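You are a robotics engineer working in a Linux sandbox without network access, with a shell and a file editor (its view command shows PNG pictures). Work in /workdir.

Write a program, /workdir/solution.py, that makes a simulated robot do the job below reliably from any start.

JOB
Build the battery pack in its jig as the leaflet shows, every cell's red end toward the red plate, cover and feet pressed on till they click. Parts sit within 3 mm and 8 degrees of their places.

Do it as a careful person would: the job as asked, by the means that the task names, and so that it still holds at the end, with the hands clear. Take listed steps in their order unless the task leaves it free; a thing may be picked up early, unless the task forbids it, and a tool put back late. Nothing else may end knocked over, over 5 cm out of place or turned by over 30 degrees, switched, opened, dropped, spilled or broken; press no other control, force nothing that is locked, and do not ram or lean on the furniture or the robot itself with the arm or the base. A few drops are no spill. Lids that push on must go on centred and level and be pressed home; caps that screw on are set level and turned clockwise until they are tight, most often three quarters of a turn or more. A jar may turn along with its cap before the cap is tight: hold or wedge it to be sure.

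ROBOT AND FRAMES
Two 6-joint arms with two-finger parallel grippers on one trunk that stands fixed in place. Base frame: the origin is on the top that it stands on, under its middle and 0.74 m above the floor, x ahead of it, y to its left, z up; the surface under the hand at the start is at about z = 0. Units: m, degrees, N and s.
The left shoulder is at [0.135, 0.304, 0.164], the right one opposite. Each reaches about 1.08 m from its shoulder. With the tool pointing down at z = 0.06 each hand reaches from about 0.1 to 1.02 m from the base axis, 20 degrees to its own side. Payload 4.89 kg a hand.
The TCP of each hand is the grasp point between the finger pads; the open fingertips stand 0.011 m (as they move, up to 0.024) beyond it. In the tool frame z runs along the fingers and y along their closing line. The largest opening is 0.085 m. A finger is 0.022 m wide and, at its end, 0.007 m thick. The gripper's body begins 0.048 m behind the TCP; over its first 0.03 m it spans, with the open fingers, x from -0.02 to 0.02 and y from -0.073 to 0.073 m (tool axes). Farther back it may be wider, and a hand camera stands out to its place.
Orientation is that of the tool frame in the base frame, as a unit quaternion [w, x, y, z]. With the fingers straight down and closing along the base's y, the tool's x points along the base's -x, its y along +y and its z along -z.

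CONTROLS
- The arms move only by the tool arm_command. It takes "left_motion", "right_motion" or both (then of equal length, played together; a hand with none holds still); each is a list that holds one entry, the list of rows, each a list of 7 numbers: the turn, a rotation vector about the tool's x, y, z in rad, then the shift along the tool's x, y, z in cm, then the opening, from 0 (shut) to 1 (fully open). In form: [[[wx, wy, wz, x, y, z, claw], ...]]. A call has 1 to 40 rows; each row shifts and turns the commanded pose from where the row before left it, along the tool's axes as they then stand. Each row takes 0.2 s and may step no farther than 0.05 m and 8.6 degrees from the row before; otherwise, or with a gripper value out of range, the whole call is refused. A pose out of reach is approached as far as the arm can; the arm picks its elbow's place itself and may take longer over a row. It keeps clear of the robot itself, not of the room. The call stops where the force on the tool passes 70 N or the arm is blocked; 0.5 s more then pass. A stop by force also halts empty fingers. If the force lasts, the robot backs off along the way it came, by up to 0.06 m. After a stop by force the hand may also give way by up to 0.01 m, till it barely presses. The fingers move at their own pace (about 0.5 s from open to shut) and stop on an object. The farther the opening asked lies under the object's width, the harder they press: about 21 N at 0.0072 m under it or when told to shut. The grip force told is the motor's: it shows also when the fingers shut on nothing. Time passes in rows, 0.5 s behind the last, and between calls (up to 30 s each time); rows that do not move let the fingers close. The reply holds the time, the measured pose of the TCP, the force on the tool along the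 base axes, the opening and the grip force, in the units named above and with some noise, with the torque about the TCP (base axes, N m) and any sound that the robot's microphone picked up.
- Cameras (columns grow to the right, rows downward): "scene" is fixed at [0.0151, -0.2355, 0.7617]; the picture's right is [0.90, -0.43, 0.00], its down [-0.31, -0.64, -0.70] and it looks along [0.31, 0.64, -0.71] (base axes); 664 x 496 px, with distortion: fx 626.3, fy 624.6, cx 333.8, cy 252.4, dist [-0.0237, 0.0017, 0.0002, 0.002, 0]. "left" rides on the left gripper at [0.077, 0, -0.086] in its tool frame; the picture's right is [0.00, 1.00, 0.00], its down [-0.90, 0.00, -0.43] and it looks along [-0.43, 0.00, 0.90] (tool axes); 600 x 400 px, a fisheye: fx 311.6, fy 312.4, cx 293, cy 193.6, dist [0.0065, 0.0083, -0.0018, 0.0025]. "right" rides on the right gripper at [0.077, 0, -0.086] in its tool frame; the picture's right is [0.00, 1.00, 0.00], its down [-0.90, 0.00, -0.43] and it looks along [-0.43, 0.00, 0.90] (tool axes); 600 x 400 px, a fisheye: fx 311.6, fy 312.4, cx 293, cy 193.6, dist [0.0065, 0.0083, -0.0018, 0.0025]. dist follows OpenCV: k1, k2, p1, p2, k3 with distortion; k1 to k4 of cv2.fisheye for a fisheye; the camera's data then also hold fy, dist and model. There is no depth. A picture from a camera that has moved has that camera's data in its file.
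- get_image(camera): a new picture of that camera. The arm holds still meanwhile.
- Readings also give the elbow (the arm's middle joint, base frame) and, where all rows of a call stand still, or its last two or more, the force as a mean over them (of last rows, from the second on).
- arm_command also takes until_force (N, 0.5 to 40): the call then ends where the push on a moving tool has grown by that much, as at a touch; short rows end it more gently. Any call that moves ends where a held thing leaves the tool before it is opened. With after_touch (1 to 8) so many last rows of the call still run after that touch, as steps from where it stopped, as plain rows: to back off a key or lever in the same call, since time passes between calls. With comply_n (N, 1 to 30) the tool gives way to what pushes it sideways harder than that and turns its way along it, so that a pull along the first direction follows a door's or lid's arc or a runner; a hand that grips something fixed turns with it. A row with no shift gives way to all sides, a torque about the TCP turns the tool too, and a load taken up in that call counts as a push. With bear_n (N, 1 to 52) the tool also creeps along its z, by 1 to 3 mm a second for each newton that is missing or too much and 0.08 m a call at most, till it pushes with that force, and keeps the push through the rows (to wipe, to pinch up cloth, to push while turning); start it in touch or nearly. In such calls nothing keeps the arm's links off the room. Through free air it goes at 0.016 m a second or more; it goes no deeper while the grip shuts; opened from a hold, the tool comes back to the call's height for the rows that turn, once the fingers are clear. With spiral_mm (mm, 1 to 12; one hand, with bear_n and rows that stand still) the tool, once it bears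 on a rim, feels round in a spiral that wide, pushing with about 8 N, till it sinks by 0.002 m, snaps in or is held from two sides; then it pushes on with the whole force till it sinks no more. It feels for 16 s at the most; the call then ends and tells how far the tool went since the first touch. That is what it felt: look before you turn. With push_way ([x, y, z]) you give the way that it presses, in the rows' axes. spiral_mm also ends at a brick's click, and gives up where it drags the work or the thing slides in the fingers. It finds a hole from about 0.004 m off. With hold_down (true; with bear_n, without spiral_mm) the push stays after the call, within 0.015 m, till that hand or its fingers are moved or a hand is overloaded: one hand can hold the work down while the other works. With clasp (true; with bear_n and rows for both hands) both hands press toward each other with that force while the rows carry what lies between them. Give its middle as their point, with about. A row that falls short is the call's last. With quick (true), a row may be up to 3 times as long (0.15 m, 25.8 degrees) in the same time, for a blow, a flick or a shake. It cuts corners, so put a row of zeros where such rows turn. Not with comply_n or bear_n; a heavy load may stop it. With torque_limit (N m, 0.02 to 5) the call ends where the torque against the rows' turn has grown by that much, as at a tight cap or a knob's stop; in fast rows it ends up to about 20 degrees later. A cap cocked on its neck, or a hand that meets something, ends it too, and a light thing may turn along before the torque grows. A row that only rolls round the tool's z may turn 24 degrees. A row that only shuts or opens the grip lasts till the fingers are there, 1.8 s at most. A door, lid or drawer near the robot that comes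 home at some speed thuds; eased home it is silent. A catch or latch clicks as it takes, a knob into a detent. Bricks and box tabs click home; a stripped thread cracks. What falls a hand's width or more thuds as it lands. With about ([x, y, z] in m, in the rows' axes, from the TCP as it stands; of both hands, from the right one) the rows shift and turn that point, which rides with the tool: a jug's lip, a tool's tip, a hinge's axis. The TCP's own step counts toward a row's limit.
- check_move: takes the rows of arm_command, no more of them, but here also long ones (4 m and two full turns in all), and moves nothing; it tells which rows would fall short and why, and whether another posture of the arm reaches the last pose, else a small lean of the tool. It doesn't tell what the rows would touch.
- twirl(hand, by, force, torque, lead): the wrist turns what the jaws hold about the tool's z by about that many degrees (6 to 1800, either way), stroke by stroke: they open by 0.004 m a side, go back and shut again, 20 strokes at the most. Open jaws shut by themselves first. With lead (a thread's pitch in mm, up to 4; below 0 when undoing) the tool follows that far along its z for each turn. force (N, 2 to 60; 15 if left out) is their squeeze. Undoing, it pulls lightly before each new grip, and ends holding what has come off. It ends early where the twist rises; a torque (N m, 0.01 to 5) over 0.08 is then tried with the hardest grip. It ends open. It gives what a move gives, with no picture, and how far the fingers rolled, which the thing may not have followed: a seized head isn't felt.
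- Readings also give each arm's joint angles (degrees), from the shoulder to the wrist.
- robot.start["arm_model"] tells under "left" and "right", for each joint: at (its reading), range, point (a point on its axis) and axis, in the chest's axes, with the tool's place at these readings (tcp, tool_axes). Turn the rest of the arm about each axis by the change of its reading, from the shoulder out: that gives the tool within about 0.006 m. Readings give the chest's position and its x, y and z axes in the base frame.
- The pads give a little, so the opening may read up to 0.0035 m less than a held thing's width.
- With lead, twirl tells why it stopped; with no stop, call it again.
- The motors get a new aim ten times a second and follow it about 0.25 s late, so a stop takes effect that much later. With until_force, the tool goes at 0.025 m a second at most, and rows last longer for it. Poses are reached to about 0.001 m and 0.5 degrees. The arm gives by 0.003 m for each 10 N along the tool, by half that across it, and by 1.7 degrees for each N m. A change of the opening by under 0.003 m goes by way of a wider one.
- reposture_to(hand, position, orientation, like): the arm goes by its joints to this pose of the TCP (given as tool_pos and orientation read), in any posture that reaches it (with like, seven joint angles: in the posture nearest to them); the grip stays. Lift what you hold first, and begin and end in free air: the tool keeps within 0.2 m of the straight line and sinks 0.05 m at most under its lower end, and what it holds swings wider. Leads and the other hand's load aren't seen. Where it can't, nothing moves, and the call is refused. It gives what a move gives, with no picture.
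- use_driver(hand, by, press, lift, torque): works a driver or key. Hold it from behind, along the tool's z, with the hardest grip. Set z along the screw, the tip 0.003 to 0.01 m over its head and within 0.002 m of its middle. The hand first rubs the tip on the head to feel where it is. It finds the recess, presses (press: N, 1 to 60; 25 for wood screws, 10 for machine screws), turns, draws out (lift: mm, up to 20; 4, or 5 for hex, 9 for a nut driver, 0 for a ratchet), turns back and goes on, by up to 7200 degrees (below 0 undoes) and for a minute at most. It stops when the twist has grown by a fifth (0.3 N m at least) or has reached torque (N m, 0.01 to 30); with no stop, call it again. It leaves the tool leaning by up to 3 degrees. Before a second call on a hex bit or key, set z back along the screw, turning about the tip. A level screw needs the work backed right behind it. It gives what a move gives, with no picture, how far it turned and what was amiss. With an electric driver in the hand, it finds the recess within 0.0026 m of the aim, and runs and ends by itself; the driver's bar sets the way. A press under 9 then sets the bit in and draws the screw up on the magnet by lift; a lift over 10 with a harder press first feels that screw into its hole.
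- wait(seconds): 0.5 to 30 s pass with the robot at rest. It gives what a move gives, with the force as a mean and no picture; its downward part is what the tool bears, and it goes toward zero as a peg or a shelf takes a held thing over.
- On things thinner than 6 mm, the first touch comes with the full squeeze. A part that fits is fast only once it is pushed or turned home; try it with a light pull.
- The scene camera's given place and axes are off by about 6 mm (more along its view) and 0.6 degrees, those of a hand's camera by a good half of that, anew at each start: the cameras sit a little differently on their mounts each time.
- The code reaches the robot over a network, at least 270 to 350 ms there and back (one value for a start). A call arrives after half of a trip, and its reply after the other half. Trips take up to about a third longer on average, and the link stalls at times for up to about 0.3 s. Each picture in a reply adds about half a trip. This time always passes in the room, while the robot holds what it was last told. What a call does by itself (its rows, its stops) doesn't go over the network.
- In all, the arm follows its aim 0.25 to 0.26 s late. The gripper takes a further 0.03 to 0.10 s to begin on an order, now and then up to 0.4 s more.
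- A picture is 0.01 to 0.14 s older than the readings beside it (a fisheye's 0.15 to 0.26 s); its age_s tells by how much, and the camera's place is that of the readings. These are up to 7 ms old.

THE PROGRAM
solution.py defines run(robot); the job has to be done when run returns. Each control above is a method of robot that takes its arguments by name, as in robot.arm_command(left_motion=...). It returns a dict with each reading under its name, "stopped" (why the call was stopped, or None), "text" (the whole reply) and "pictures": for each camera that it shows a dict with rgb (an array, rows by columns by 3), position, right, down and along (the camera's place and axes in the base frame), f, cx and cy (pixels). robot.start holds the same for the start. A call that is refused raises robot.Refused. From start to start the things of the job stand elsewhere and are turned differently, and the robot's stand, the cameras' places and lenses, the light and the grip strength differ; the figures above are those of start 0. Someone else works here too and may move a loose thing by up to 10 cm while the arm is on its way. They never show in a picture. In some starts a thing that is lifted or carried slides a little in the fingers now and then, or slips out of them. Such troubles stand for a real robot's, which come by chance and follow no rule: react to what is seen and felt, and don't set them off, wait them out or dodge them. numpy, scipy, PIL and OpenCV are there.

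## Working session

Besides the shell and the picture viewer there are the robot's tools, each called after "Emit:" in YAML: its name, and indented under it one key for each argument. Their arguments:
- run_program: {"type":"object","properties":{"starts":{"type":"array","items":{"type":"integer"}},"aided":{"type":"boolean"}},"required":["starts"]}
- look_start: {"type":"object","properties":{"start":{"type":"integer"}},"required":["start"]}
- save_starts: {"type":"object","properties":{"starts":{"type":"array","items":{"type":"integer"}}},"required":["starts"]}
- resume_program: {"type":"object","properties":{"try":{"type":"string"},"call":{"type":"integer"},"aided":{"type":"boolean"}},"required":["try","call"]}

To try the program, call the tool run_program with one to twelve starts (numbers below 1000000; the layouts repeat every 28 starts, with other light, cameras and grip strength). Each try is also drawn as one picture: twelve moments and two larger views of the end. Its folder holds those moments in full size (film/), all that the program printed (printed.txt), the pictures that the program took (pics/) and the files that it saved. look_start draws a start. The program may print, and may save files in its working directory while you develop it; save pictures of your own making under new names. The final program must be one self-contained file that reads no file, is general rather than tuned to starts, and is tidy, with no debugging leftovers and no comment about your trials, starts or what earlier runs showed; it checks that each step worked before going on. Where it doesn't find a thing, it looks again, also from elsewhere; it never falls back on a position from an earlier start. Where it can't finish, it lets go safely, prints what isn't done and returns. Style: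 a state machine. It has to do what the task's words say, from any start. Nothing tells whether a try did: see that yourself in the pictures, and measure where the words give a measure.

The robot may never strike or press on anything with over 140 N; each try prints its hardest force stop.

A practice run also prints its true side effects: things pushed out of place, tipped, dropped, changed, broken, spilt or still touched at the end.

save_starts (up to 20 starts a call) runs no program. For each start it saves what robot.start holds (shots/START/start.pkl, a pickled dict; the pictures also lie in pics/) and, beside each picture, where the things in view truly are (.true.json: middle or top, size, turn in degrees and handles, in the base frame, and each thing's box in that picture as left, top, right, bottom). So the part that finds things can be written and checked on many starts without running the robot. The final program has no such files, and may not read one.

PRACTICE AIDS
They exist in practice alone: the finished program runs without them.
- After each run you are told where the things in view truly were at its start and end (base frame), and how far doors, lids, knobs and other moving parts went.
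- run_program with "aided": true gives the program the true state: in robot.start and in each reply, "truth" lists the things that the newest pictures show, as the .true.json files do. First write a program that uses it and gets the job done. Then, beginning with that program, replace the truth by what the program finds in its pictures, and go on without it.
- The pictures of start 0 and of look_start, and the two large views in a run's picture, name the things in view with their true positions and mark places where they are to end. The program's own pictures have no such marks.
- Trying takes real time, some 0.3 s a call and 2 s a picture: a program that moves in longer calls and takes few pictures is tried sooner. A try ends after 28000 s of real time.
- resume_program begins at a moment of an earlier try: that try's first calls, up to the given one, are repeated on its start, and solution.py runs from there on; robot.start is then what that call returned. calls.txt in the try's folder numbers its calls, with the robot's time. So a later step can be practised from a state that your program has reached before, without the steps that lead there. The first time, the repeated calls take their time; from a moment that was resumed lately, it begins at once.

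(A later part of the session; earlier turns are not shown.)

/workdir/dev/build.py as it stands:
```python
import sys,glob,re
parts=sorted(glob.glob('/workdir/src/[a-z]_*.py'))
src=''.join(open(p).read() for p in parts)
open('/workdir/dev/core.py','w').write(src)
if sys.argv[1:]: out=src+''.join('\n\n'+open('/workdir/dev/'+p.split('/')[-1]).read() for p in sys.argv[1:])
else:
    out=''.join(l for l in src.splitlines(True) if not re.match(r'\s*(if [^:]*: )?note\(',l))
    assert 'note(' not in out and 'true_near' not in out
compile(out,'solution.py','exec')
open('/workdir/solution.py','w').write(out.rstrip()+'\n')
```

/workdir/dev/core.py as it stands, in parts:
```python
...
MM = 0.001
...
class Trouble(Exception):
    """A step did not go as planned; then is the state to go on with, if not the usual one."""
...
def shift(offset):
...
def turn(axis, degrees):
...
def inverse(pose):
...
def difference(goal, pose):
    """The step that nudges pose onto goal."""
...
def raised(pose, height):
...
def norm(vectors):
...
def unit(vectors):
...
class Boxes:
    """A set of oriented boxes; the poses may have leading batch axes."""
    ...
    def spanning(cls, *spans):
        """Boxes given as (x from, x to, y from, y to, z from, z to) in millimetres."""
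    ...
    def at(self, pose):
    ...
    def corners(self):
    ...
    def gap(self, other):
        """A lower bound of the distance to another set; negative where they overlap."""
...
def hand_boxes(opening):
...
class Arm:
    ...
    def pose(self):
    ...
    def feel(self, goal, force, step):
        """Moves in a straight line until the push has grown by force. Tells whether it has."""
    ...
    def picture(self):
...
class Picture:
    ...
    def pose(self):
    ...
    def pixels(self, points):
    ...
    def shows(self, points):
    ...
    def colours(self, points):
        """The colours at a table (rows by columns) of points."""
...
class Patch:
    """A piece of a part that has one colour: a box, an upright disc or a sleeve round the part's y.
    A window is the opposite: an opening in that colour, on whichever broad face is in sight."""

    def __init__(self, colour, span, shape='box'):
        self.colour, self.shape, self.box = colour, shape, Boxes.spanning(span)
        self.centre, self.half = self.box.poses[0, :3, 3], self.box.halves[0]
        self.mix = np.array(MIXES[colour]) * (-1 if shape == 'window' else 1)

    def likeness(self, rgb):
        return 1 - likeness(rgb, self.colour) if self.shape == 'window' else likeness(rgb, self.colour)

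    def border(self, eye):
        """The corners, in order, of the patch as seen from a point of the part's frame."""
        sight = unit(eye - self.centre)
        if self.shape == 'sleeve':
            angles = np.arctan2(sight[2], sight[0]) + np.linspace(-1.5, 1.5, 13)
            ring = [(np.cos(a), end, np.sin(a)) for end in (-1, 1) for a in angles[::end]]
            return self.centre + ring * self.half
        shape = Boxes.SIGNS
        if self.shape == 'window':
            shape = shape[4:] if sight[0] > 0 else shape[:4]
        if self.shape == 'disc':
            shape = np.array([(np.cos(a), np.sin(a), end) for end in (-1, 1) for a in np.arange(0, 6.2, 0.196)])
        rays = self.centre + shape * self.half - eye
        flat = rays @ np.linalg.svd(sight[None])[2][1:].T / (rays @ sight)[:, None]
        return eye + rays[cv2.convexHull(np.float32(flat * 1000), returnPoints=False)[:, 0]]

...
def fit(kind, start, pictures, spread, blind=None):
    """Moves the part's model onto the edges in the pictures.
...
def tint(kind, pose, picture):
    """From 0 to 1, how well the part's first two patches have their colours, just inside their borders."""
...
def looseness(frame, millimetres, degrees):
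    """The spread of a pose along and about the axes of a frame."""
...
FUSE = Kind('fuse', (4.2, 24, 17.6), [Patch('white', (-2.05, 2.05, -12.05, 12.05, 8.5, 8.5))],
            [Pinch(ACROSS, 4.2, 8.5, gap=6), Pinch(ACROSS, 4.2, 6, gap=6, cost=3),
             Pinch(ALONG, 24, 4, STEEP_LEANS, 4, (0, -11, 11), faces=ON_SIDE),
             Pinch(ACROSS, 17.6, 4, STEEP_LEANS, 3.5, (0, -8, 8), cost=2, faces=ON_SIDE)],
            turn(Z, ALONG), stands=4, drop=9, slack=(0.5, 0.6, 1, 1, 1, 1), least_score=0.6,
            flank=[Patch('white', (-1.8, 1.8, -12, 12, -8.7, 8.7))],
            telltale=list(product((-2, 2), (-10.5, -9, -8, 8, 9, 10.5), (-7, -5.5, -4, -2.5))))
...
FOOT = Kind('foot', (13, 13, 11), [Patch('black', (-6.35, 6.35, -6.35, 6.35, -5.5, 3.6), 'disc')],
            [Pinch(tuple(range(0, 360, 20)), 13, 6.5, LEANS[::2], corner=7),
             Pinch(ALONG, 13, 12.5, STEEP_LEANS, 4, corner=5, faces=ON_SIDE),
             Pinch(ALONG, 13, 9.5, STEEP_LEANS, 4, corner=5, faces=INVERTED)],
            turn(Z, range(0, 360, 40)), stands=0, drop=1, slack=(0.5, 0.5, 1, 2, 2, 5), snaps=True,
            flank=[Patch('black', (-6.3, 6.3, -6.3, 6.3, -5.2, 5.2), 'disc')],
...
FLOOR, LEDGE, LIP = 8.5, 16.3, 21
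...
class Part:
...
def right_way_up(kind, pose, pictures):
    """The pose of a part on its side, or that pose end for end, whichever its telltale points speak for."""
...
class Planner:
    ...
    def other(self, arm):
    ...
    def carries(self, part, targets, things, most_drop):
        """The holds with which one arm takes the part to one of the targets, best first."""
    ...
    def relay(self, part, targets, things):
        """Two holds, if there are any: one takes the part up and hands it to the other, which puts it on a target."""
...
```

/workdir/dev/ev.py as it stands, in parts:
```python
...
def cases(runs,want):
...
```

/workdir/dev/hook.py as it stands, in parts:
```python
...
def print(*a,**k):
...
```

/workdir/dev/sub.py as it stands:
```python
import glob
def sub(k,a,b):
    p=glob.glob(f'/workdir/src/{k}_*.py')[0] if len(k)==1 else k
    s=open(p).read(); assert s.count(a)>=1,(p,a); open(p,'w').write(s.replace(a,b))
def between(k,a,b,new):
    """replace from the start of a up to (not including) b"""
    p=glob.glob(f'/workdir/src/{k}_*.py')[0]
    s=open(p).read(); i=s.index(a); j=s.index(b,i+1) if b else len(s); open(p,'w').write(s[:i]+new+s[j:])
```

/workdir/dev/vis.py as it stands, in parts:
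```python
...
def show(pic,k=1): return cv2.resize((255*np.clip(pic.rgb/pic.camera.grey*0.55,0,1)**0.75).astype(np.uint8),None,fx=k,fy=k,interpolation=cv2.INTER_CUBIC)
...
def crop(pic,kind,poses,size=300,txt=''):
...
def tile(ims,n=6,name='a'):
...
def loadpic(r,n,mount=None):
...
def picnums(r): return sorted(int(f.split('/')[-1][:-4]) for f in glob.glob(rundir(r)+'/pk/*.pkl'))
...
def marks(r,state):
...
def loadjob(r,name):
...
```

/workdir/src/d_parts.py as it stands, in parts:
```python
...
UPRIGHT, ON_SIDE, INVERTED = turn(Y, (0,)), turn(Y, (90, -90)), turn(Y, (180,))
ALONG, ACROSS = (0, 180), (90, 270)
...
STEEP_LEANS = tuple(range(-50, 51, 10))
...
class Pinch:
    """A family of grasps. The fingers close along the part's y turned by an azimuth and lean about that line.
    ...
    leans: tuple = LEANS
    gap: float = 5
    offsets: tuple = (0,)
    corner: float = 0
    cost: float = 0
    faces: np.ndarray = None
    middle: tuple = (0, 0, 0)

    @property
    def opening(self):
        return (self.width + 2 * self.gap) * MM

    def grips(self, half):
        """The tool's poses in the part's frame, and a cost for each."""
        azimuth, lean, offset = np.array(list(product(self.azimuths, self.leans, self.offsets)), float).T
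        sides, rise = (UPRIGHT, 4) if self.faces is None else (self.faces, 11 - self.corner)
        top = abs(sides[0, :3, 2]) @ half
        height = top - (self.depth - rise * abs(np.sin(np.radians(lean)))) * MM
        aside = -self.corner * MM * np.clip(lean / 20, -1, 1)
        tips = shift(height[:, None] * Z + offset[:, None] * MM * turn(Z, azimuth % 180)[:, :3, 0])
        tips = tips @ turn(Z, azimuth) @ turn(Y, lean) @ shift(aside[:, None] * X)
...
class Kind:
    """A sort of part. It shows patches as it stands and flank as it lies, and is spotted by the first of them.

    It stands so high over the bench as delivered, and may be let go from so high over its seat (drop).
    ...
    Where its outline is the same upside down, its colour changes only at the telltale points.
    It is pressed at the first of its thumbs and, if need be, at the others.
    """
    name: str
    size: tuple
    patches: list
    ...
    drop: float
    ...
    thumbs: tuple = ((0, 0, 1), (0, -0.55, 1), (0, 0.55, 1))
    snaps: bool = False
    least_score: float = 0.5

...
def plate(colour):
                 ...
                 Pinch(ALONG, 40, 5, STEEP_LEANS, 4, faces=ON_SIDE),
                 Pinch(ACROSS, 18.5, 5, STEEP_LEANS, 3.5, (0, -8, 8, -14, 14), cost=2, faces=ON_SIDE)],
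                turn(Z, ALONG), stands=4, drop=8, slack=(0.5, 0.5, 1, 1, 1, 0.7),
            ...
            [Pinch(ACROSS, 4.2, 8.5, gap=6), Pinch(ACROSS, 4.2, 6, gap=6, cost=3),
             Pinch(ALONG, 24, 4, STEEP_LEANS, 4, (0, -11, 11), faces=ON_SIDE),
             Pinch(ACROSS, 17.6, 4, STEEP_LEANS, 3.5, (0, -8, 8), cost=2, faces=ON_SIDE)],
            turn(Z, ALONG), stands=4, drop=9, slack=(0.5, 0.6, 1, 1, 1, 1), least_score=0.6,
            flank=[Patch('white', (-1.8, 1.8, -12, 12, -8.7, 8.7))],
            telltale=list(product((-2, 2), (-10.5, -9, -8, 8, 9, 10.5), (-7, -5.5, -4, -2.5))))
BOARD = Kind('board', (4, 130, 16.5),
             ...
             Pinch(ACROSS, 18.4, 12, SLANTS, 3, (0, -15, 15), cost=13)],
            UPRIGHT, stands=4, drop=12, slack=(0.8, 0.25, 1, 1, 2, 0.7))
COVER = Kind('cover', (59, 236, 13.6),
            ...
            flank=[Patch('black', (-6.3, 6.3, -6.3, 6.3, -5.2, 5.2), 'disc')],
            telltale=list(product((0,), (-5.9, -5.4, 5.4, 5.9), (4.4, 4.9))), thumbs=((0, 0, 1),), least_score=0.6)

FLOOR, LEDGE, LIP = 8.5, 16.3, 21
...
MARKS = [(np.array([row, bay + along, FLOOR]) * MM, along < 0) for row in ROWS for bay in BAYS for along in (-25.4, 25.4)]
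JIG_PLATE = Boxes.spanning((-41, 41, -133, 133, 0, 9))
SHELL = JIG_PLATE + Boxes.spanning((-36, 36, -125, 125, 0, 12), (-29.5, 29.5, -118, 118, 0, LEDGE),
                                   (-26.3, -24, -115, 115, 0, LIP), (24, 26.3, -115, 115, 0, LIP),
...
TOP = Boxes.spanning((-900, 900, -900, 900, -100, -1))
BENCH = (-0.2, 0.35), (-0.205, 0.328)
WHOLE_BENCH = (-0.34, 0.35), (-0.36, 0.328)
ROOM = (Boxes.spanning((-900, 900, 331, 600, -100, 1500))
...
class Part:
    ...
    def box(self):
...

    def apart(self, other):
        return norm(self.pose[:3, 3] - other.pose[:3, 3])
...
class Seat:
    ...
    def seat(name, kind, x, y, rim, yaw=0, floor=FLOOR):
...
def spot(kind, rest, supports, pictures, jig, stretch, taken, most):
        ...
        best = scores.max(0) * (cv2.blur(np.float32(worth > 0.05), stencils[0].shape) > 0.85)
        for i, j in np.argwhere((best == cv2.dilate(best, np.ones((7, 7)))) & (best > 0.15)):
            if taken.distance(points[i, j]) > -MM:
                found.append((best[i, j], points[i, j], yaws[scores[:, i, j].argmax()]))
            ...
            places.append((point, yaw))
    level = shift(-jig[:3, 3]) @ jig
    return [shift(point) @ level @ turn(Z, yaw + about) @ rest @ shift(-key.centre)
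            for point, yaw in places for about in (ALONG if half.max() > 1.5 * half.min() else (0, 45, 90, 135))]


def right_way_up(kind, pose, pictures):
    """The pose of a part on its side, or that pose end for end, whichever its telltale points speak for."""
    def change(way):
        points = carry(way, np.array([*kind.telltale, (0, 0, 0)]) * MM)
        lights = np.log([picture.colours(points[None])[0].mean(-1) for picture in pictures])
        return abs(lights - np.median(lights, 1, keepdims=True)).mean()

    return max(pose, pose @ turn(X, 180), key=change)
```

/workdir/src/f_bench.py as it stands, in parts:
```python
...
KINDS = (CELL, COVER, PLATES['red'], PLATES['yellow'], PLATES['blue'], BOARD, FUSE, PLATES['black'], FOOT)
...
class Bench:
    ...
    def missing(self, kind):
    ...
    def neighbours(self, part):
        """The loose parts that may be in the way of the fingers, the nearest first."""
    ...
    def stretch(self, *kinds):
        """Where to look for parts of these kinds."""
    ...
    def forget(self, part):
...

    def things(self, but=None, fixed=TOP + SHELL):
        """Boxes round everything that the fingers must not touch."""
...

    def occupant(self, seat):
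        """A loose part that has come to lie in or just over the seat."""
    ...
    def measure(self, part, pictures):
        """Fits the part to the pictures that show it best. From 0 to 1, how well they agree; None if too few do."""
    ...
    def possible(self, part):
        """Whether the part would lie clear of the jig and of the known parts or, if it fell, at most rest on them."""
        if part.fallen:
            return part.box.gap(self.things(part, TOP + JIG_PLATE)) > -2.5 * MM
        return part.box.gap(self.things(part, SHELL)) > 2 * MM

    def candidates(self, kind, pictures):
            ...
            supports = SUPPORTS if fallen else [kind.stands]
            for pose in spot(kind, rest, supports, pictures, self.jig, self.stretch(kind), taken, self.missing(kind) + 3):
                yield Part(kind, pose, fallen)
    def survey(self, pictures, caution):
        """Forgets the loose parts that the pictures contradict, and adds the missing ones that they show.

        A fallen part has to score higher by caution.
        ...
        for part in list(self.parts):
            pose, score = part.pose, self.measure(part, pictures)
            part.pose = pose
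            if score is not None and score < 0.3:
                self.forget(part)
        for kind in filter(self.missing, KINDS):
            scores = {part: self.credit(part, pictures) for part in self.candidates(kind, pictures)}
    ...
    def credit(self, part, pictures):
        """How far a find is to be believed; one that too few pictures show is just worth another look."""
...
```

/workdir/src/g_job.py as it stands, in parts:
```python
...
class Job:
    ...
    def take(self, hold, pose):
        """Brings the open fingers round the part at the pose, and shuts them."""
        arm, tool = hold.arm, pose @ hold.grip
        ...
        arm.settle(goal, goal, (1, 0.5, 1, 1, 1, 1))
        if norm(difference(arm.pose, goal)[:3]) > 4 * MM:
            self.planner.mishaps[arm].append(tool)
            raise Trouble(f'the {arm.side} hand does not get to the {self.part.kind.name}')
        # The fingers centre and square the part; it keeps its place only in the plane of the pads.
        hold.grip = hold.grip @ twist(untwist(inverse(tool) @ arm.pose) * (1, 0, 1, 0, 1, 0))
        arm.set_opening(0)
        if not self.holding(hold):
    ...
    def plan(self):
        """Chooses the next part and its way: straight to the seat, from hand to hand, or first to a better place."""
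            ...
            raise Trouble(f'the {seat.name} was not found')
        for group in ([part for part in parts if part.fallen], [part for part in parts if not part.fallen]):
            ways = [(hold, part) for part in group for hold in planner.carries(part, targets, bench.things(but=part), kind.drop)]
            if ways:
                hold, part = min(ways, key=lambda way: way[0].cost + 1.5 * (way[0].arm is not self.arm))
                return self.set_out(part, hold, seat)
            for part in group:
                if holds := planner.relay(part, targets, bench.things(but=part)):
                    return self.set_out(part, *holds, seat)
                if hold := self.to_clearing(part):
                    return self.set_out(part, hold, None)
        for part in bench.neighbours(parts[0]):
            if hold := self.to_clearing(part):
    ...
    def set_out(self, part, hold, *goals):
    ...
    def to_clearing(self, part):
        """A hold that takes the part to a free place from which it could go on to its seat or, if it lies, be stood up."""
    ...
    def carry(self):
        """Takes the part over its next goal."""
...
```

View /workdir/view/a.png

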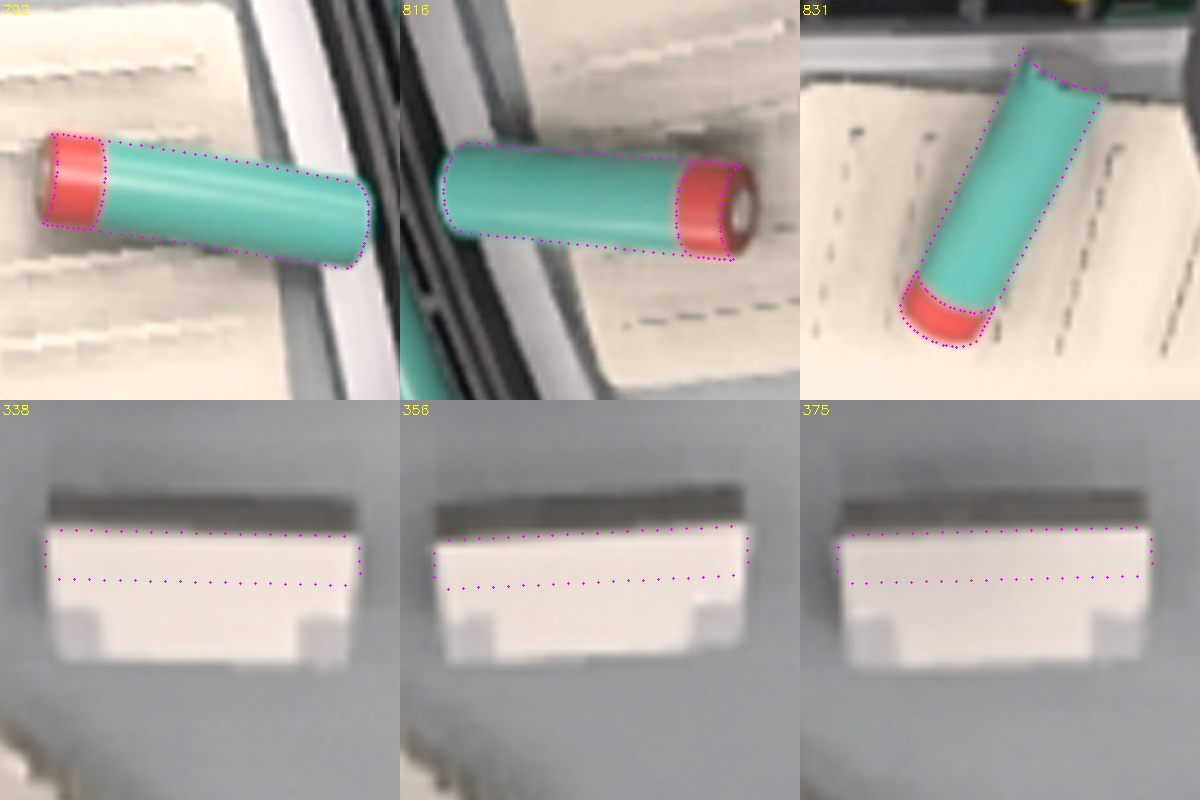

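```bash
cd /workdir/dev; python3 - <<'E'
from sub import *
sub('c','''    """A piece of a part that has one colour: a box, an upright disc or a sleeve round the part's y.
    A window is the opposite: an opening in that colour, on whichever broad face is in sight."""
''','''    """A piece of a part that has one colour: a box, an upright disc, a sleeve round the part's y, or whichever
    broad face of a box is in sight. A window is the opposite of a face: an opening in that colour."""
''')
sub('c','''        if self.shape == 'window':
            shape = shape[4:]''','''        if self.shape in ('face', 'window'):
            shape = shape[4:]''')
sub('d','''flank=[Patch('white', (-1.8, 1.8, -12, 12, -8.7, 8.7))],''','''flank=[Patch('white', (-2.05, 2.05, -12.05, 12.05, -8.8, 8.8), 'face')],''')
E
python3 build.py snap.py hook.py; python3 - <<'E'
from vis import *
r='32_15'
m=[n for n,s in marks(r,'SEARCH') if s.startswith('foot 2')][0]
job=loadjob(r,f'{m}_SEARCH'); b=job.bench
P=[loadpic(r,n) for n in [n for n in picnums(r) if n>m][:5]]
for p in b.candidates(FOOT,P):
    s0=p.pose.copy(); sc=b.credit(p,P); print((s0[:3,3]*1000).round(),round(s0[2,2]),p.fallen,'->',(p.pose[:3,3]*1000).round(),round(sc,2),b.possible(p))
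p=Part(FOOT,shift([0.247,0.329,0.0355]),True); print(b.credit(p,P),p.pose[:3,3],[tint(FOOT,p.pose,q) for q in P], fit(FOOT,p.pose,P,FOOT.sliding))
E
python3 ev.py fuse 32_15 32_3 19_0 19_9 19_13 16_9 24_16
```

```text
[445. 215.   5.] 1 False -> [446. 214.   5.] 0.31 True
[445. 215.   5.] 1 False -> [446. 214.   5.] 0.31 True
[445. 215.   5.] 1 False -> [446. 214.   5.] 0.31 True
[445. 215.   5.] 1 False -> [446. 214.   5.] 0.31 True
[475. 215.   5.] 1 False -> [477. 214.   5.] 0.37 True
[475. 215.   5.] 1 False -> [477. 214.   5.] 0.37 True
[475. 215.   5.] 1 False -> [477. 214.   5.] 0.38 True
[475. 215.   5.] 1 False -> [477. 214.   5.] 0.38 True
[457. 215.   5.] 1 False -> [458. 214.   5.] 0.17 True
[457. 215.   5.] 1 False -> [458. 214.   5.] 0.17 True
[457. 215.   5.] 1 False -> [458. 214.   5.] 0.17 True
[457. 215.   5.] 1 False -> [458. 214.   5.] 0.17 True
[263. 557.   5.] 1 False -> [263. 557.   5.] 0.0 False
[263. 557.   5.] 1 False -> [263. 557.   5.] 0.0 False
[263. 557.   5.] 1 False -> [263. 557.   5.] 0.0 False
[263. 557.   5.] 1 False -> [263. 557.   5.] 0.0 False
[472. 215.  13.] 1 True -> [476. 214.   9.] 0.36 True
[472. 215.  13.] 1 True -> [476. 214.   9.] 0.36 True
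[472. 215.  13.] 1 True -> [476. 214.   9.] 0.36 True
[472. 215.  13.] 1 True -> [476. 214.   9.] 0.36 True
[442. 215.  13.] 1 True -> [442. 215.  11.] 0.24 True
[442. 215.  13.] 1 True -> [442. 215.  11.] 0.24 True
[442. 215.  13.] 1 True -> [442. 215.  11.] 0.24 True
[442. 215.  13.] 1 True -> [442. 215.  11.] 0.24 True
[435. 215.  35.] 1 True -> [436. 216.  39.] 0.23 True
[435. 215.  35.] 1 True -> [436. 216.  39.] 0.23 True
[435. 215.  35.] 1 True -> [436. 216.  39.] 0.24 True
[435. 215.  35.] 1 True -> [436. 216.  39.] 0.24 True
[465. 215.  32.] 1 True -> [464. 216.  31.] 0.04 True
[465. 215.  32.] 1 True -> [464. 216.  31.] 0.04 True
[465. 215.  32.] 1 True -> [464. 216.  31.] 0.04 True
[465. 215.  32.] 1 True -> [464. 216.  31.] 0.04 True
[475. 215.  10.] 0 True -> [476. 214.   5.] 0.37 True
[475. 215.  10.] 0 True -> [475. 214.   7.] 0.27 True
[475. 215.  10.] 0 True -> [477. 215.   7.] 0.39 True
[475. 215.  10.] 0 True -> [476. 214.   7.] 0.29 True
[445. 215.   7.] 0 True -> [445. 215.   7.] 0.31 True
[445. 215.   7.] 0 True -> [446. 214.   4.] 0.32 False
[445. 215.   7.] 0 True -> [446. 214.   4.] 0.33 True
[445. 215.   7.] 0 True -> [446. 214.   7.] 0.3 True
[437. 215.  28.] 0 True -> [439. 216.  24.] 0.27 True
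[437. 215.  28.] 0 True -> [440. 214.  33.] 0.15 True
[437. 215.  28.] 0 True -> [439. 215.  24.] 0.32 True
[437. 215.  28.] 0 True -> [439. 216.  27.] 0.19 True
[382. 215.  18.] 0 True -> [383. 213.  22.] 0.25 True
[382. 215.  18.] 0 True -> [381. 212.  19.] 0.18 True
[382. 215.  18.] 0 True -> [383. 214.  20.] 0.21 True
[382. 215.  18.] 0 True -> [383. 212.  23.] 0.22 True
0.8464274240969968 [0.24675132 0.32855156 0.03642373] [np.float32(0.9970955), np.float32(0.9964503), np.float32(0.6271856), np.float32(1.0), 0.0] Match(pose=array([[ 0.99983725, -0.01046356,  0.01469666,  0.24675077],
       [ 0.01022998,  0.99982158,  0.0158797 ,  0.32854665],
       [-0.0148602 , -0.01572677,  0.99976589,  0.03642373],
       [ 0.        ,  0.        ,  0.        ,  1.        ]]), seen=np.float64(0.7692307692307693), found=np.float64(0.8803932824611737))
32_15 white ther [0.325 0.695 0.012] 90 | 0.70/0.23 e1 t88 y90 | 0.50/0.30 e1 t88 y90
32_15 white ther [0.348 0.639 0.002] 90 | 0.92/0.23 e1 t90 y90 | 0.87/0.00 e1 t90 y-90
32_15 white ther [0.34  0.63  0.002] 90 | 0.92/0.00 e0 t90 y90
32_15 white ther [0.329 0.625 0.002] 90 | 0.86/0.00 e0 t90 y90 | 0.79/0.00 e1 t90 y-90
19_0 white ther [0.355 0.415 0.012] 90 | 0.92/0.29 e2 t83 y90 | 0.82/0.12 e1 t85 y90
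19_13 white ther [0.308 0.292 0.005] 80 | 0.89/0.00 e1 t78 y-88 | 0.66/0.23 e1 t78 y-88
19_13 white ther [0.309 0.294 0.005] 78 | 0.78/0.00 e0 t77 y-88
19_13 white ther [0.297 0.318 0.002] 90 | 0.90/0.26 e0 t90 y91 | 0.64/0.00 e0 t90 y91
```

```bash
cd /workdir/dev; cat > ev3.py <<'E'
from ev import *
ims=[]
for (r,name,c,tilt,yw),ns in cases(['32_15','19_0','19_13','19_9'],'fuse').items():
    c=np.array(c); pics=[loadpic(r,n) for n in ns]; pics=[p for p in pics if norm(p.eye-c)<0.28 and p.shows(c+Boxes.SIGNS*0.01*np.array((1,1,0))).all()][:6]
    if len(pics)<2: continue
    pose=shift(c)@turn(Z,yw+90)@turn(Y,90); pose=fit(FUSE,pose,pics,looseness(pose,(2,2,2),(5,12,5))).pose
    o=[];o2=[]
    for p in pics:
        side=np.sign(carry(inverse(pose),p.eye)[0])*2
        def col(ys,zs): return np.log(p.colours(carry(pose,np.array(list(product((side,),ys,zs)))*MM)[None])[0])
        res=[]
        for s in (1,-1):
            zs=s*np.array((-6.8,-5.5,-4.2)); body=np.median(col((-5,-3,0,3,5),zs),0); d=col((-10.3,-9.3,9.3,10.3),zs)-body
            res.append(((d[:,2]-d[:,0]).mean(),abs(d.mean(-1)).mean()))
        o.append('%.0f/%.0f'%tuple(1000*(np.array(res[0])-res[1])))
        o2.append(int(right_way_up(FUSE,pose,[p]) is pose))
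    print(r,c,*o,o2); ims.append(crop(pics[0],FUSE,[pose],200,r))
    u=pics[0].pixels(carry(pose,(0,0,-0.012)))-pics[0].pixels(pose[:3,3]); cv2.circle(ims[-1],tuple(np.int32(100+unit(u)*80)),5,(255,0,0),-1)
tile(ims,5)
E
python3 ev3.py
```

```text
32_15 [0.325 0.695 0.012] 34/18 64/237 63/153 61/162 26/68 61/240 [1, 1, 1, 1, 1, 1]
32_15 [0.348 0.639 0.002] 25/40 24/28 44/145 65/235 4/114 32/84 [1, 1, 1, 0, 1, 1]
32_15 [0.34  0.63  0.002] 11/126 19/88 46/140 64/145 [1, 1, 1, 0]
32_15 [0.329 0.625 0.002] 19/135 23/90 56/155 72/209 55/122 35/13 [1, 1, 1, 0, 0, 0]
19_0 [0.355 0.415 0.012] 28/11 29/304 50/137 39/339 46/240 57/106 [1, 1, 1, 1, 1, 1]
19_13 [0.308 0.292 0.005] -48/-164 -28/-62 -29/-33 -19/-235 -44/-377 -53/-315 [0, 0, 0, 0, 0, 0]
19_13 [0.309 0.294 0.005] -53/-251 -37/-281 -34/-110 -41/-119 -58/-300 [0, 1, 1, 1, 0]
19_13 [0.297 0.318 0.002] 43/65 62/349 21/99 39/28 42/380 48/156 [1, 1, 1, 1, 1, 1]
```

View /workdir/view/a.png

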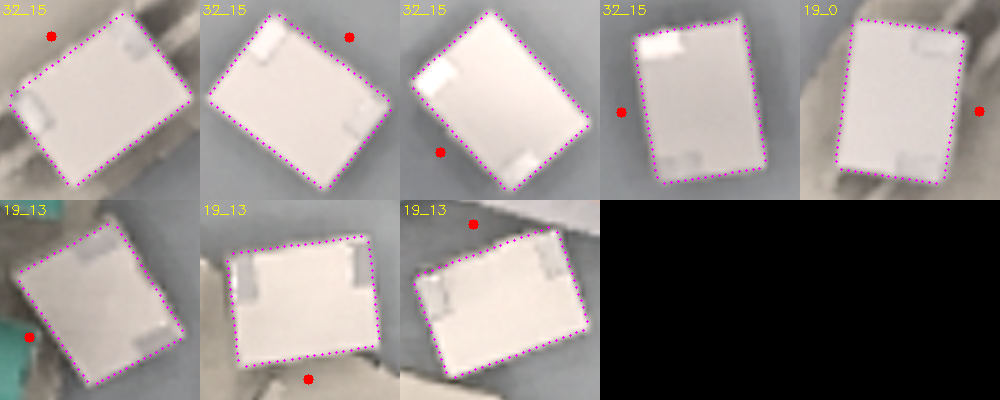

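```bash
cd /workdir; awk '/== .* GRASP board/{c++} c==2{f=1} /== .* SEARCH/{if(f)exit} f' runs/032_start3/log.txt | cut -c1-230; echo; awk '/== .* GRASP board/{c++} c==2{f=1} /== .* SEARCH/{if(f)exit} f' runs/032_start15/log.txt | cut -c1-230; cd dev; python3 - <<'E'
from vis import *
r='32_3'; g=[n for n,s in marks(r,'GRASP') if s.startswith('board')][1]
job=loadjob(r,f'{g}_GRASP'); h=job.hold; t=job.part.pose@h.grip
print('slant',np.degrees(np.arccos(-t[2,2])).round(),np.sort(hand_boxes(0.03).at(t).corners()[:,2])[:8].round(4)); print((hand_boxes(0.03).at(h.grip).corners()[16:24]*1000).round(1))
E
```

```text
== 181 GRASP board cpu 34
182 arm_command {'right_motion': 4} t 329.8 pos [0.2758, 0.2847, 0.0379] F [-0.1, 0.6, -0.5] w 0.0379 0.0 None []
183 arm_command {'right_motion': 3, 'until_force': 6} t 331.1 pos [0.2854, 0.2842, 0.0267] F [0.8, 0.0, -0.4] w 0.0379 0.2 None []
184 arm_command {'right_motion': 3} t 332.8 pos [0.2852, 0.2842, 0.0269] F [0.3, -0.9, 3.1] w 0.0302 25.9 None []
185 arm_command {'right_motion': 8} t 335.2 pos [0.2858, 0.2844, 0.0725] F [-1.0, 0.0, -0.4] w 0.0302 25.1 None []
== 185 CARRY board cpu 34
186 check_move {'right_motion': 23} every row is in reach
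187 arm_command {'right_motion': 24} t 340.5 pos [0.289, 0.2928, 0.1507] F [0.3, 0.0, -2.0] w 0.0 20.9 stopped in row 22 (right hand): the held thing left the tool; the commanded pose is now the measured one ['heard: thud', 'stopp
== 187 RECOVER board cpu 34
188 arm_command {'right_motion': 3} t 342.1 pos [0.2886, 0.2931, 0.1528] F [-0.6, 0.2, 0.5] w 0.0339 0.1 None []

== 222 GRASP board cpu 47
223 arm_command {'left_motion': 4} t 411.8 pos [0.3939, 0.4413, 0.0504] F [0.4, -0.2, 0.0] w 0.0168 0.1 None []
224 arm_command {'left_motion': 4, 'until_force': 6} t 413.4 pos [0.3917, 0.4373, 0.0347] F [0.8, 0.0, 0.9] w 0.0168 0.0 None []
225 arm_command {'left_motion': 2} t 414.7 pos [0.3916, 0.4373, 0.0347] F [-0.1, 0.3, 1.3] w 0.0168 0.0 None []
226 arm_command {'left_motion': 2} t 416.0 pos [0.3925, 0.437, 0.0351] F [-0.2, 0.8, 0.2] w 0.0168 0.0 None []
227 arm_command {'left_motion': 3} t 417.6 pos [0.3928, 0.437, 0.0352] F [2.5, 0.4, -1.1] w 0.0102 33.6 None []
== 227 RECOVER board cpu 47
228 arm_command {'left_motion': 3} t 419.5 pos [0.3928, 0.437, 0.0352] F [-0.4, 0.3, 0.3] w 0.015 0.0 None []
229 arm_command {'left_motion': 7} t 421.9 pos [0.3928, 0.4364, 0.0702] F [0.3, 0.3, -1.0] w 0.015 0.0 None []
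slant 37.0 [-0.0001  0.0002  0.0013  0.0016  0.0131  0.0133  0.0144  0.0147]
[[26.2 12.2  5.4]
 [10.6 12.2 -5.5]
 [26.2 19.7  5.4]
 [10.6 19.7 -5.5]
 [13.6 12.2 23.4]
 [-2.  12.2 12.5]
 [13.6 19.7 23.4]
 [-2.  19.7 12.5]]
```

```bash
cd /workdir/dev; python3 - <<'E'
from sub import *
between('d','def right_way_up(',None,'''def right_way_up(kind, pose, pictures):
    """The pose of a part on its side, or that pose end for end, whichever its telltale points speak for."""
    def change(way, picture):
        points = np.array(kind.telltale) * MM * (np.sign(carry(inverse(way), picture.eye)[0]), 1, 1)
        telling, plain = np.log(picture.colours(carry(way, [points, points * (1, 0.4, 1)])))
        return abs(telling - plain).mean()

    return max(pose, pose @ turn(X, 180), key=lambda way: sum(change(way, picture) for picture in pictures))

''')
sub('d','''telltale=list(product((-2, 2), (-10.5, -9, -8, 8, 9, 10.5), (-7, -5.5, -4, -2.5))))''','''telltale=list(product((2,), (-10.3, -9.3, 9.3, 10.3), (-6.8, -5.5, -4.2))))''')
sub('d','''        for i, j in np.argwhere((best == cv2.dilate(best, np.ones((7, 7)))) & (best > 0.15)):
''','''        peaks = (best == cv2.dilate(best, np.ones((7, 7)))) & (best > 0.15)
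        for i, j in np.argwhere(peaks[1:-1, 1:-1]) + 1:
''')
sub('d','''    level = shift(-jig[:3, 3]) @ jig
    return [shift(point) @ level @ turn(Z, yaw + about) @ rest @ shift(-key.centre)
            for point, yaw in places for about in (ALONG if half.max() > 1.5 * half.min() else (0, 45, 90, 135))]
''','''    level = shift(-jig[:3, 3]) @ jig
    turns = ALONG if half.max() > 1.5 * half.min() else (0,) if rest[2, 2] > 0.5 else (0, 45, 90, 135)
    return [shift(point) @ level @ turn(Z, yaw + about) @ rest @ shift(-key.centre) for point, yaw in places for about in turns]
''')
sub('d','''BENCH = (-0.2, 0.35), (-0.205, 0.328)
WHOLE_BENCH = (-0.34, 0.35), (-0.36, 0.328)''','''BENCH = (-0.2, 0.35), (-0.205, 0.333)
WHOLE_BENCH = (-0.34, 0.35), (-0.36, 0.333)''')
sub('d','''JIG_PLATE = Boxes.spanning((-41, 41, -133, 133, 0, 9))
SHELL = JIG_PLATE + Boxes.spanning((-36, 36, -125, 125, 0, 12), (-29.5''','''JIG_PLATE = Boxes.spanning((-41, 41, -133, 133, 0, 6))
SHELL = JIG_PLATE + Boxes.spanning((-41, 41, -133, -100, 0, 12), (-41, 41, 100, 133, 0, 12), (-29.5''')
# cores
sub('d','''    It is pressed at the first of its thumbs and, if need be, at the others.
''','''    It is pressed at the first of its thumbs and, if need be, at the others. A round part is solid only in its core.
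''')
sub('d','''    snaps: bool = False
''','''    core: tuple = (1, 1, 1)
    snaps: bool = False
''')
sub('d','''            UPRIGHT, stands=4, drop=12, slack=(0.8, 0.25, 1, 1, 2, 0.7))''','''            UPRIGHT, stands=4, drop=12, slack=(0.8, 0.25, 1, 1, 2, 0.7), core=(0.7, 1, 0.7))''')
sub('d','''thumbs=((0, 0, 1),), least_score=0.6)''','''thumbs=((0, 0, 1),),
            core=(0.7, 0.7, 1), least_score=0.6)''')
sub('d','''    def apart(self, other):''','''    @property
    def core(self):
        return Boxes(self.pose[None], self.kind.half[None] * self.kind.core)

    def apart(self, other):''')
between('f','    def things(self','    def occupant(','''    def others(self, but):
        """The parts, loose or seated, but one."""
        return [part for part in self.parts + [seat.part for seat in self.seats if seat.part] if part is not but]

    def things(self, but=None, fixed=TOP + SHELL):
        """Boxes round everything that the fingers must not touch."""
        return sum((part.box for part in self.others(but)), fixed.at(self.jig))

''')
sub('f','''            return part.box.gap(self.things(part, TOP + JIG_PLATE)) > -2.5 * MM
''','''            return part.core.gap(sum((other.core for other in self.others(part)), (TOP + JIG_PLATE).at(self.jig))) > -2.5 * MM
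''')
sub('f','''            pose, score = part.pose, self.measure(part, pictures)
            part.pose = pose
            if score is not None and score < 0.3:
                self.forget(part)
''','''            before, score = Part(part.kind, part.pose), self.measure(part, pictures)
            if score is None or score < 0.75 or part.apart(before) < 2.5 * MM:
                part.pose = before.pose
            if score is not None and score < 0.3:
                self.forget(part)
''')
sub('f','''        """Forgets the loose parts that the pictures contradict, and adds the missing ones that they show.
''','''        """Follows or forgets the loose parts that the pictures contradict, and adds the missing ones that they show.
''')
sub('f','''self.stretch(kind), taken, self.missing(kind) + 3):''','''self.stretch(kind), taken, self.missing(kind) + 4):''')
# pinches
sub('d','''                 Pinch(ACROSS, 18.5, 5, STEEP_LEANS, 3.5, (0, -8, 8, -14, 14), cost=2, faces=ON_SIDE)],''','''                 Pinch(ACROSS, 18.5, 5, STEEP_LEANS, 3.5, (0, -8, 8, -14, 14), corner=11, cost=2, faces=ON_SIDE)],''')
sub('d','''             Pinch(ALONG, 24, 4, STEEP_LEANS, 4, (0, -11, 11), faces=ON_SIDE),
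             Pinch(ACROSS, 17.6, 4, STEEP_LEANS, 3.5, (0, -8, 8), cost=2, faces=ON_SIDE)],''','''             Pinch(ALONG, 24, 5, gap=4, offsets=(0, -7, 7), corner=4, cost=9),
             Pinch(ALONG, 24, 4, STEEP_LEANS, 4, (0, -4, 4), corner=11, faces=ON_SIDE),
             Pinch(ALONG, 24, 4, (0,), 4, (-12, 12), faces=ON_SIDE),
             Pinch(ACROSS, 17.6, 4, STEEP_LEANS, 3.5, (0, -6, 6), corner=11, cost=2, faces=ON_SIDE)],''')
sub('g','''        if norm(difference(arm.pose, goal)[:3]) > 4 * MM:
            self.planner.mishaps[arm].append(tool)
            raise Trouble(f'the {arm.side} hand does not get to the {self.part.kind.name}')
''','''        if norm(difference(arm.pose, goal)[:3]) > 4 * MM:
            self.planner.mishaps[arm].append(tool)
            raise Trouble(f'the {arm.side} hand does not get to the {self.part.kind.name}')
        if hold.pinch.faces is ON_SIDE and hold.pinch.depth <= 5:
            arm.feel(raised(goal, -1.5 * MM), 2, 0.5 * MM)
''')
sub('g','''        """Brings the open fingers round the part at the pose, and shuts them."""''','''        """Brings the open fingers round the part at the pose, for a flat one down to what it lies on, and shuts them."""''')
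between('g','        for group in ([part for part in parts if part.fallen]','        for part in bench.neighbours(','''        for group in ([part for part in parts if part.fallen], [part for part in parts if not part.fallen]):
            ways = [(part, hold) for part in group for hold in planner.carries(part, targets, bench.things(but=part), kind.drop)]
            ways += [(part, *holds) for part in group if (not ways or part.pose[2, 2] < 0.5)
                     and (holds := planner.relay(part, targets, bench.things(but=part)))]
            if ways:
                return self.set_out(*min(ways, key=lambda way: way[1].cost + 1.5 * (way[1].arm is not self.arm)), seat)
            for part in group:
                if hold := self.to_clearing(part):
                    return self.set_out(part, hold, None)
''')
E
python3 build.py snap.py hook.py; grep -n "SHELL = " -A5 ../src/d_parts.py; python3 - <<'E'
from vis import *
r='32_15'; n=[n for n in picnums(r)][1]
ims=[]
J=shift([0.24,0.42,0])
for n in picnums(r)[:10]:
    p=loadpic(r,n)
    if p.shows(carry(J,[(0.04,0.13,0),(-0.04,0.13,0),(0.04,-0.0,0),(-0.04,0,0)])).all():
        im=show(p,2)
        for u in p.pixels(SHELL.at(J).corners()[:24]): cv2.circle(im,tuple(np.int32(u*2+1)),2,(255,0,255),-1)
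        ims.append(im)
tile(ims[:2],1)
E
```

```text
143:SHELL = JIG_PLATE + Boxes.spanning((-41, 41, -133, -100, 0, 12), (-41, 41, 100, 133, 0, 12), (-29.5, 29.5, -118, 118, 0, LEDGE),
144-                                   (-26.3, -24, -115, 115, 0, LIP), (24, 26.3, -115, 115, 0, LIP),
145-                                   (-26.3, 26.3, -115, -112.5, 0, LIP), (-26.3, 26.3, 112.5, 115, 0, LIP),
146-                                   (-4.5, -2.5, -106, 106, 0, 17.5), (17, 18.7, -113, 113, 0, 18.5))
147-# Round the jig: the bench's top, the stretches of it where parts lie and where cells may roll, the wall and the leaflet.
148-TOP = Boxes.spanning((-900, 900, -900, 900, -100, -1))
```

View /workdir/view/a.png

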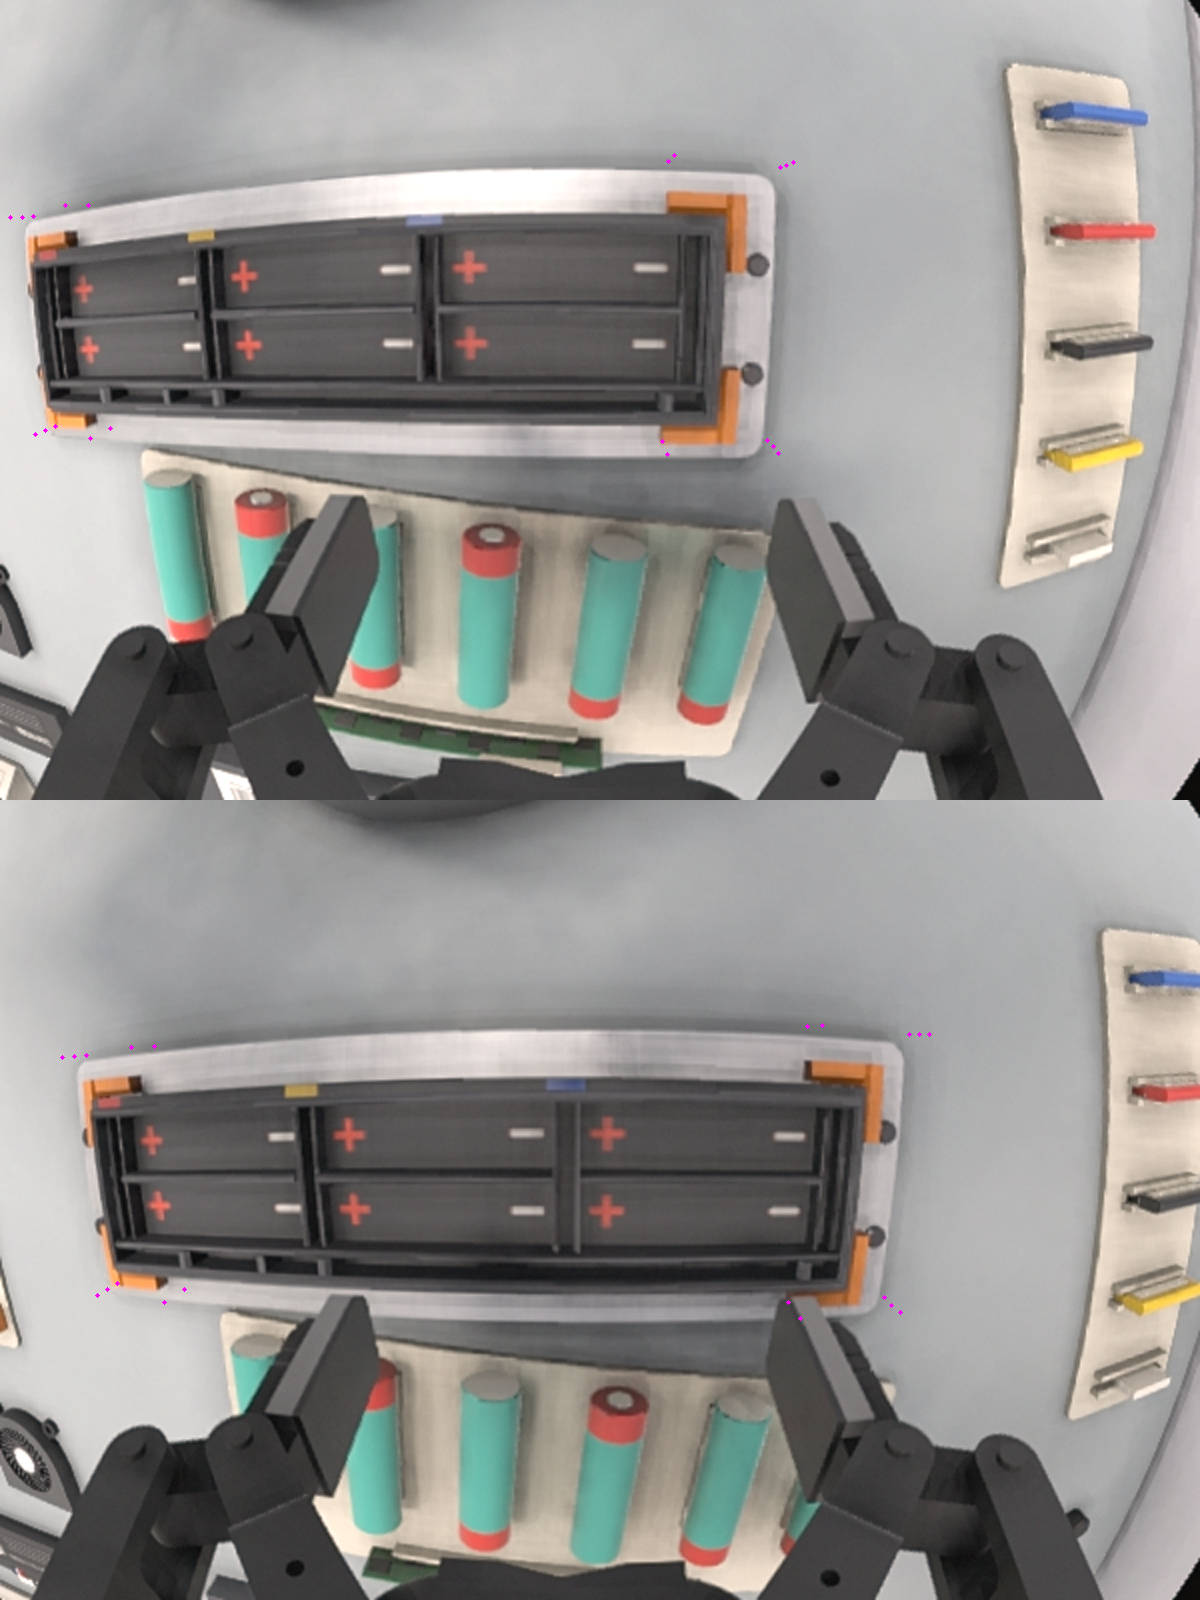

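```bash
cd /workdir/dev; python3 - <<'E'
from sub import *
between('d','SHELL = JIG_PLATE','# Round the jig','''SHELL = JIG_PLATE + Boxes.spanning((-36, 36, -129, -100, 0, 12), (-36, 36, 100, 129, 0, 12), (-29.5, 29.5, -118, 118, 0, LEDGE),
                                   (-26.3, -24, -115, 115, 0, LIP), (24, 26.3, -115, 115, 0, LIP),
                                   (-26.3, 26.3, -115, -112.5, 0, LIP), (-26.3, 26.3, 112.5, 115, 0, LIP),
                                   (-4.5, -2.5, -106, 106, 0, 17.5), (17, 18.7, -113, 113, 0, 18.5))
''')
E
python3 build.py snap.py hook.py; cat > re1.py <<'E'
from vis import *
# re-run the survey and plan of a recorded search: run state-number looks
core.note=lambda *a:None
for arg in sys.argv[1:]:
    r,name,i,looks=arg.split(':'); m=[n for n,s in marks(r,'SEARCH') if s.startswith(name)][int(i)]
    job=loadjob(r,f'{m}_SEARCH'); b=job.bench; b.bare=0
    P=[loadpic(r,n) for n in [n for n in picnums(r) if n>m][:int(looks)]]; t0=time.time()
    b.survey(P,np.interp(int(looks),(3,8),(0.2,0)))
    print(arg,[(p.kind.name,(p.pose[:3,3]*1000).round().tolist(),round(p.pose[2,2],2)) for p in b.parts if p.fallen],'missing',[k.name for k in KINDS if b.missing(k)],'%.0fs'%(time.time()-t0),end=' ')
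    job.seat.presses=2
    try: st=job.plan(); print(st.name,job.part.kind.name,(job.part.pose[:3,3]*1000).round(),job.hold.arm.side,job.part.kind.pinches.index(job.hold.pinch),round(job.hold.cost),[type(g).__name__ for g in job.goals])
    except Trouble as t: print(t)
E
(python3 re1.py '32_15:foot 2:0:3' '32_15:back cell 3:0:3' '32_15:back cell 3:0:5' '32_15:front cell 1:0:3' '32_15:front cell 3:0:8' '32_15:fuse:0:3' '32_15:fuse:2:3' '32_15:board:0:3' > a.txt 2>&1 &); python3 re1.py '32_3:fuse:0:3' '32_3:fuse:0:5' '32_3:front cell 1:0:3' '32_3:board:1:3' '32_3:foot 1:0:3' '32_3:foot 2:1:3' '31:board:0:3'; sleep 20; cat a.txt
```

```text
32_3:fuse:0:3 [] missing ['fuse'] 5s the fuse was not found
32_3:fuse:0:5 [] missing ['fuse'] 6s the fuse was not found
32_3:front cell 1:0:3 [('cell', [225.0, 292.0, 17.0], np.float64(1.0))] missing [] 3s there is no way to take the cell to its seat
32_3:board:1:3 [('board', [317.0, 302.0, 19.0], np.float64(0.05))] missing [] 13s APPROACH board [317. 302.  19.] left 1 5 ['Hold', 'Seat']
32_3:foot 1:0:3 [] missing ['foot'] 1s APPROACH foot [487. 501.   5.] right 0 5 ['Seat']
32_3:foot 2:1:3 [('foot', [338.0, 46.0, 7.0], np.float64(0.0))] missing [] 1s APPROACH foot [338.  46.   7.] left 1 13 ['NoneType']
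31:board:0:3 [('board', [378.0, 192.0, 9.0], np.float64(0.4))] missing [] 12s APPROACH board [378. 192.   9.] right 2 5 ['Hold', 'Seat']
32_15:foot 2:0:3 [] missing ['foot'] 1s the foot 2 was not found
32_15:back cell 3:0:3 [] missing ['cell'] 2s APPROACH cell [333. 430.  13.] left 0 4 ['Seat']
32_15:back cell 3:0:5 [('cell', [320.0, 389.0, 21.0], np.float64(0.96))] missing [] 4s APPROACH cell [320. 389.  21.] left 2 14 ['Seat']
32_15:front cell 1:0:3 [('cell', [308.0, 376.0, 13.0], np.float64(1.0))] missing [] 4s APPROACH cell [352. 400.  13.] left 0 4 ['Seat']
32_15:front cell 3:0:8 [('cell', [307.0, 375.0, 15.0], np.float64(1.0))] missing [] 3s APPROACH cell [307. 375.  15.] right 3 18 ['Seat']
32_15:fuse:0:3 [] missing ['fuse'] 4s the fuse was not found
32_15:fuse:2:3 [('fuse', [348.0, 638.0, 2.0], np.float64(0.0))] missing [] 4s APPROACH fuse [348. 638.   2.] left 4 1 ['Hold', 'Seat']
32_15:board:0:3 [] missing [] 13s APPROACH board [394. 444.  12.] left 0 10 ['Seat']
```

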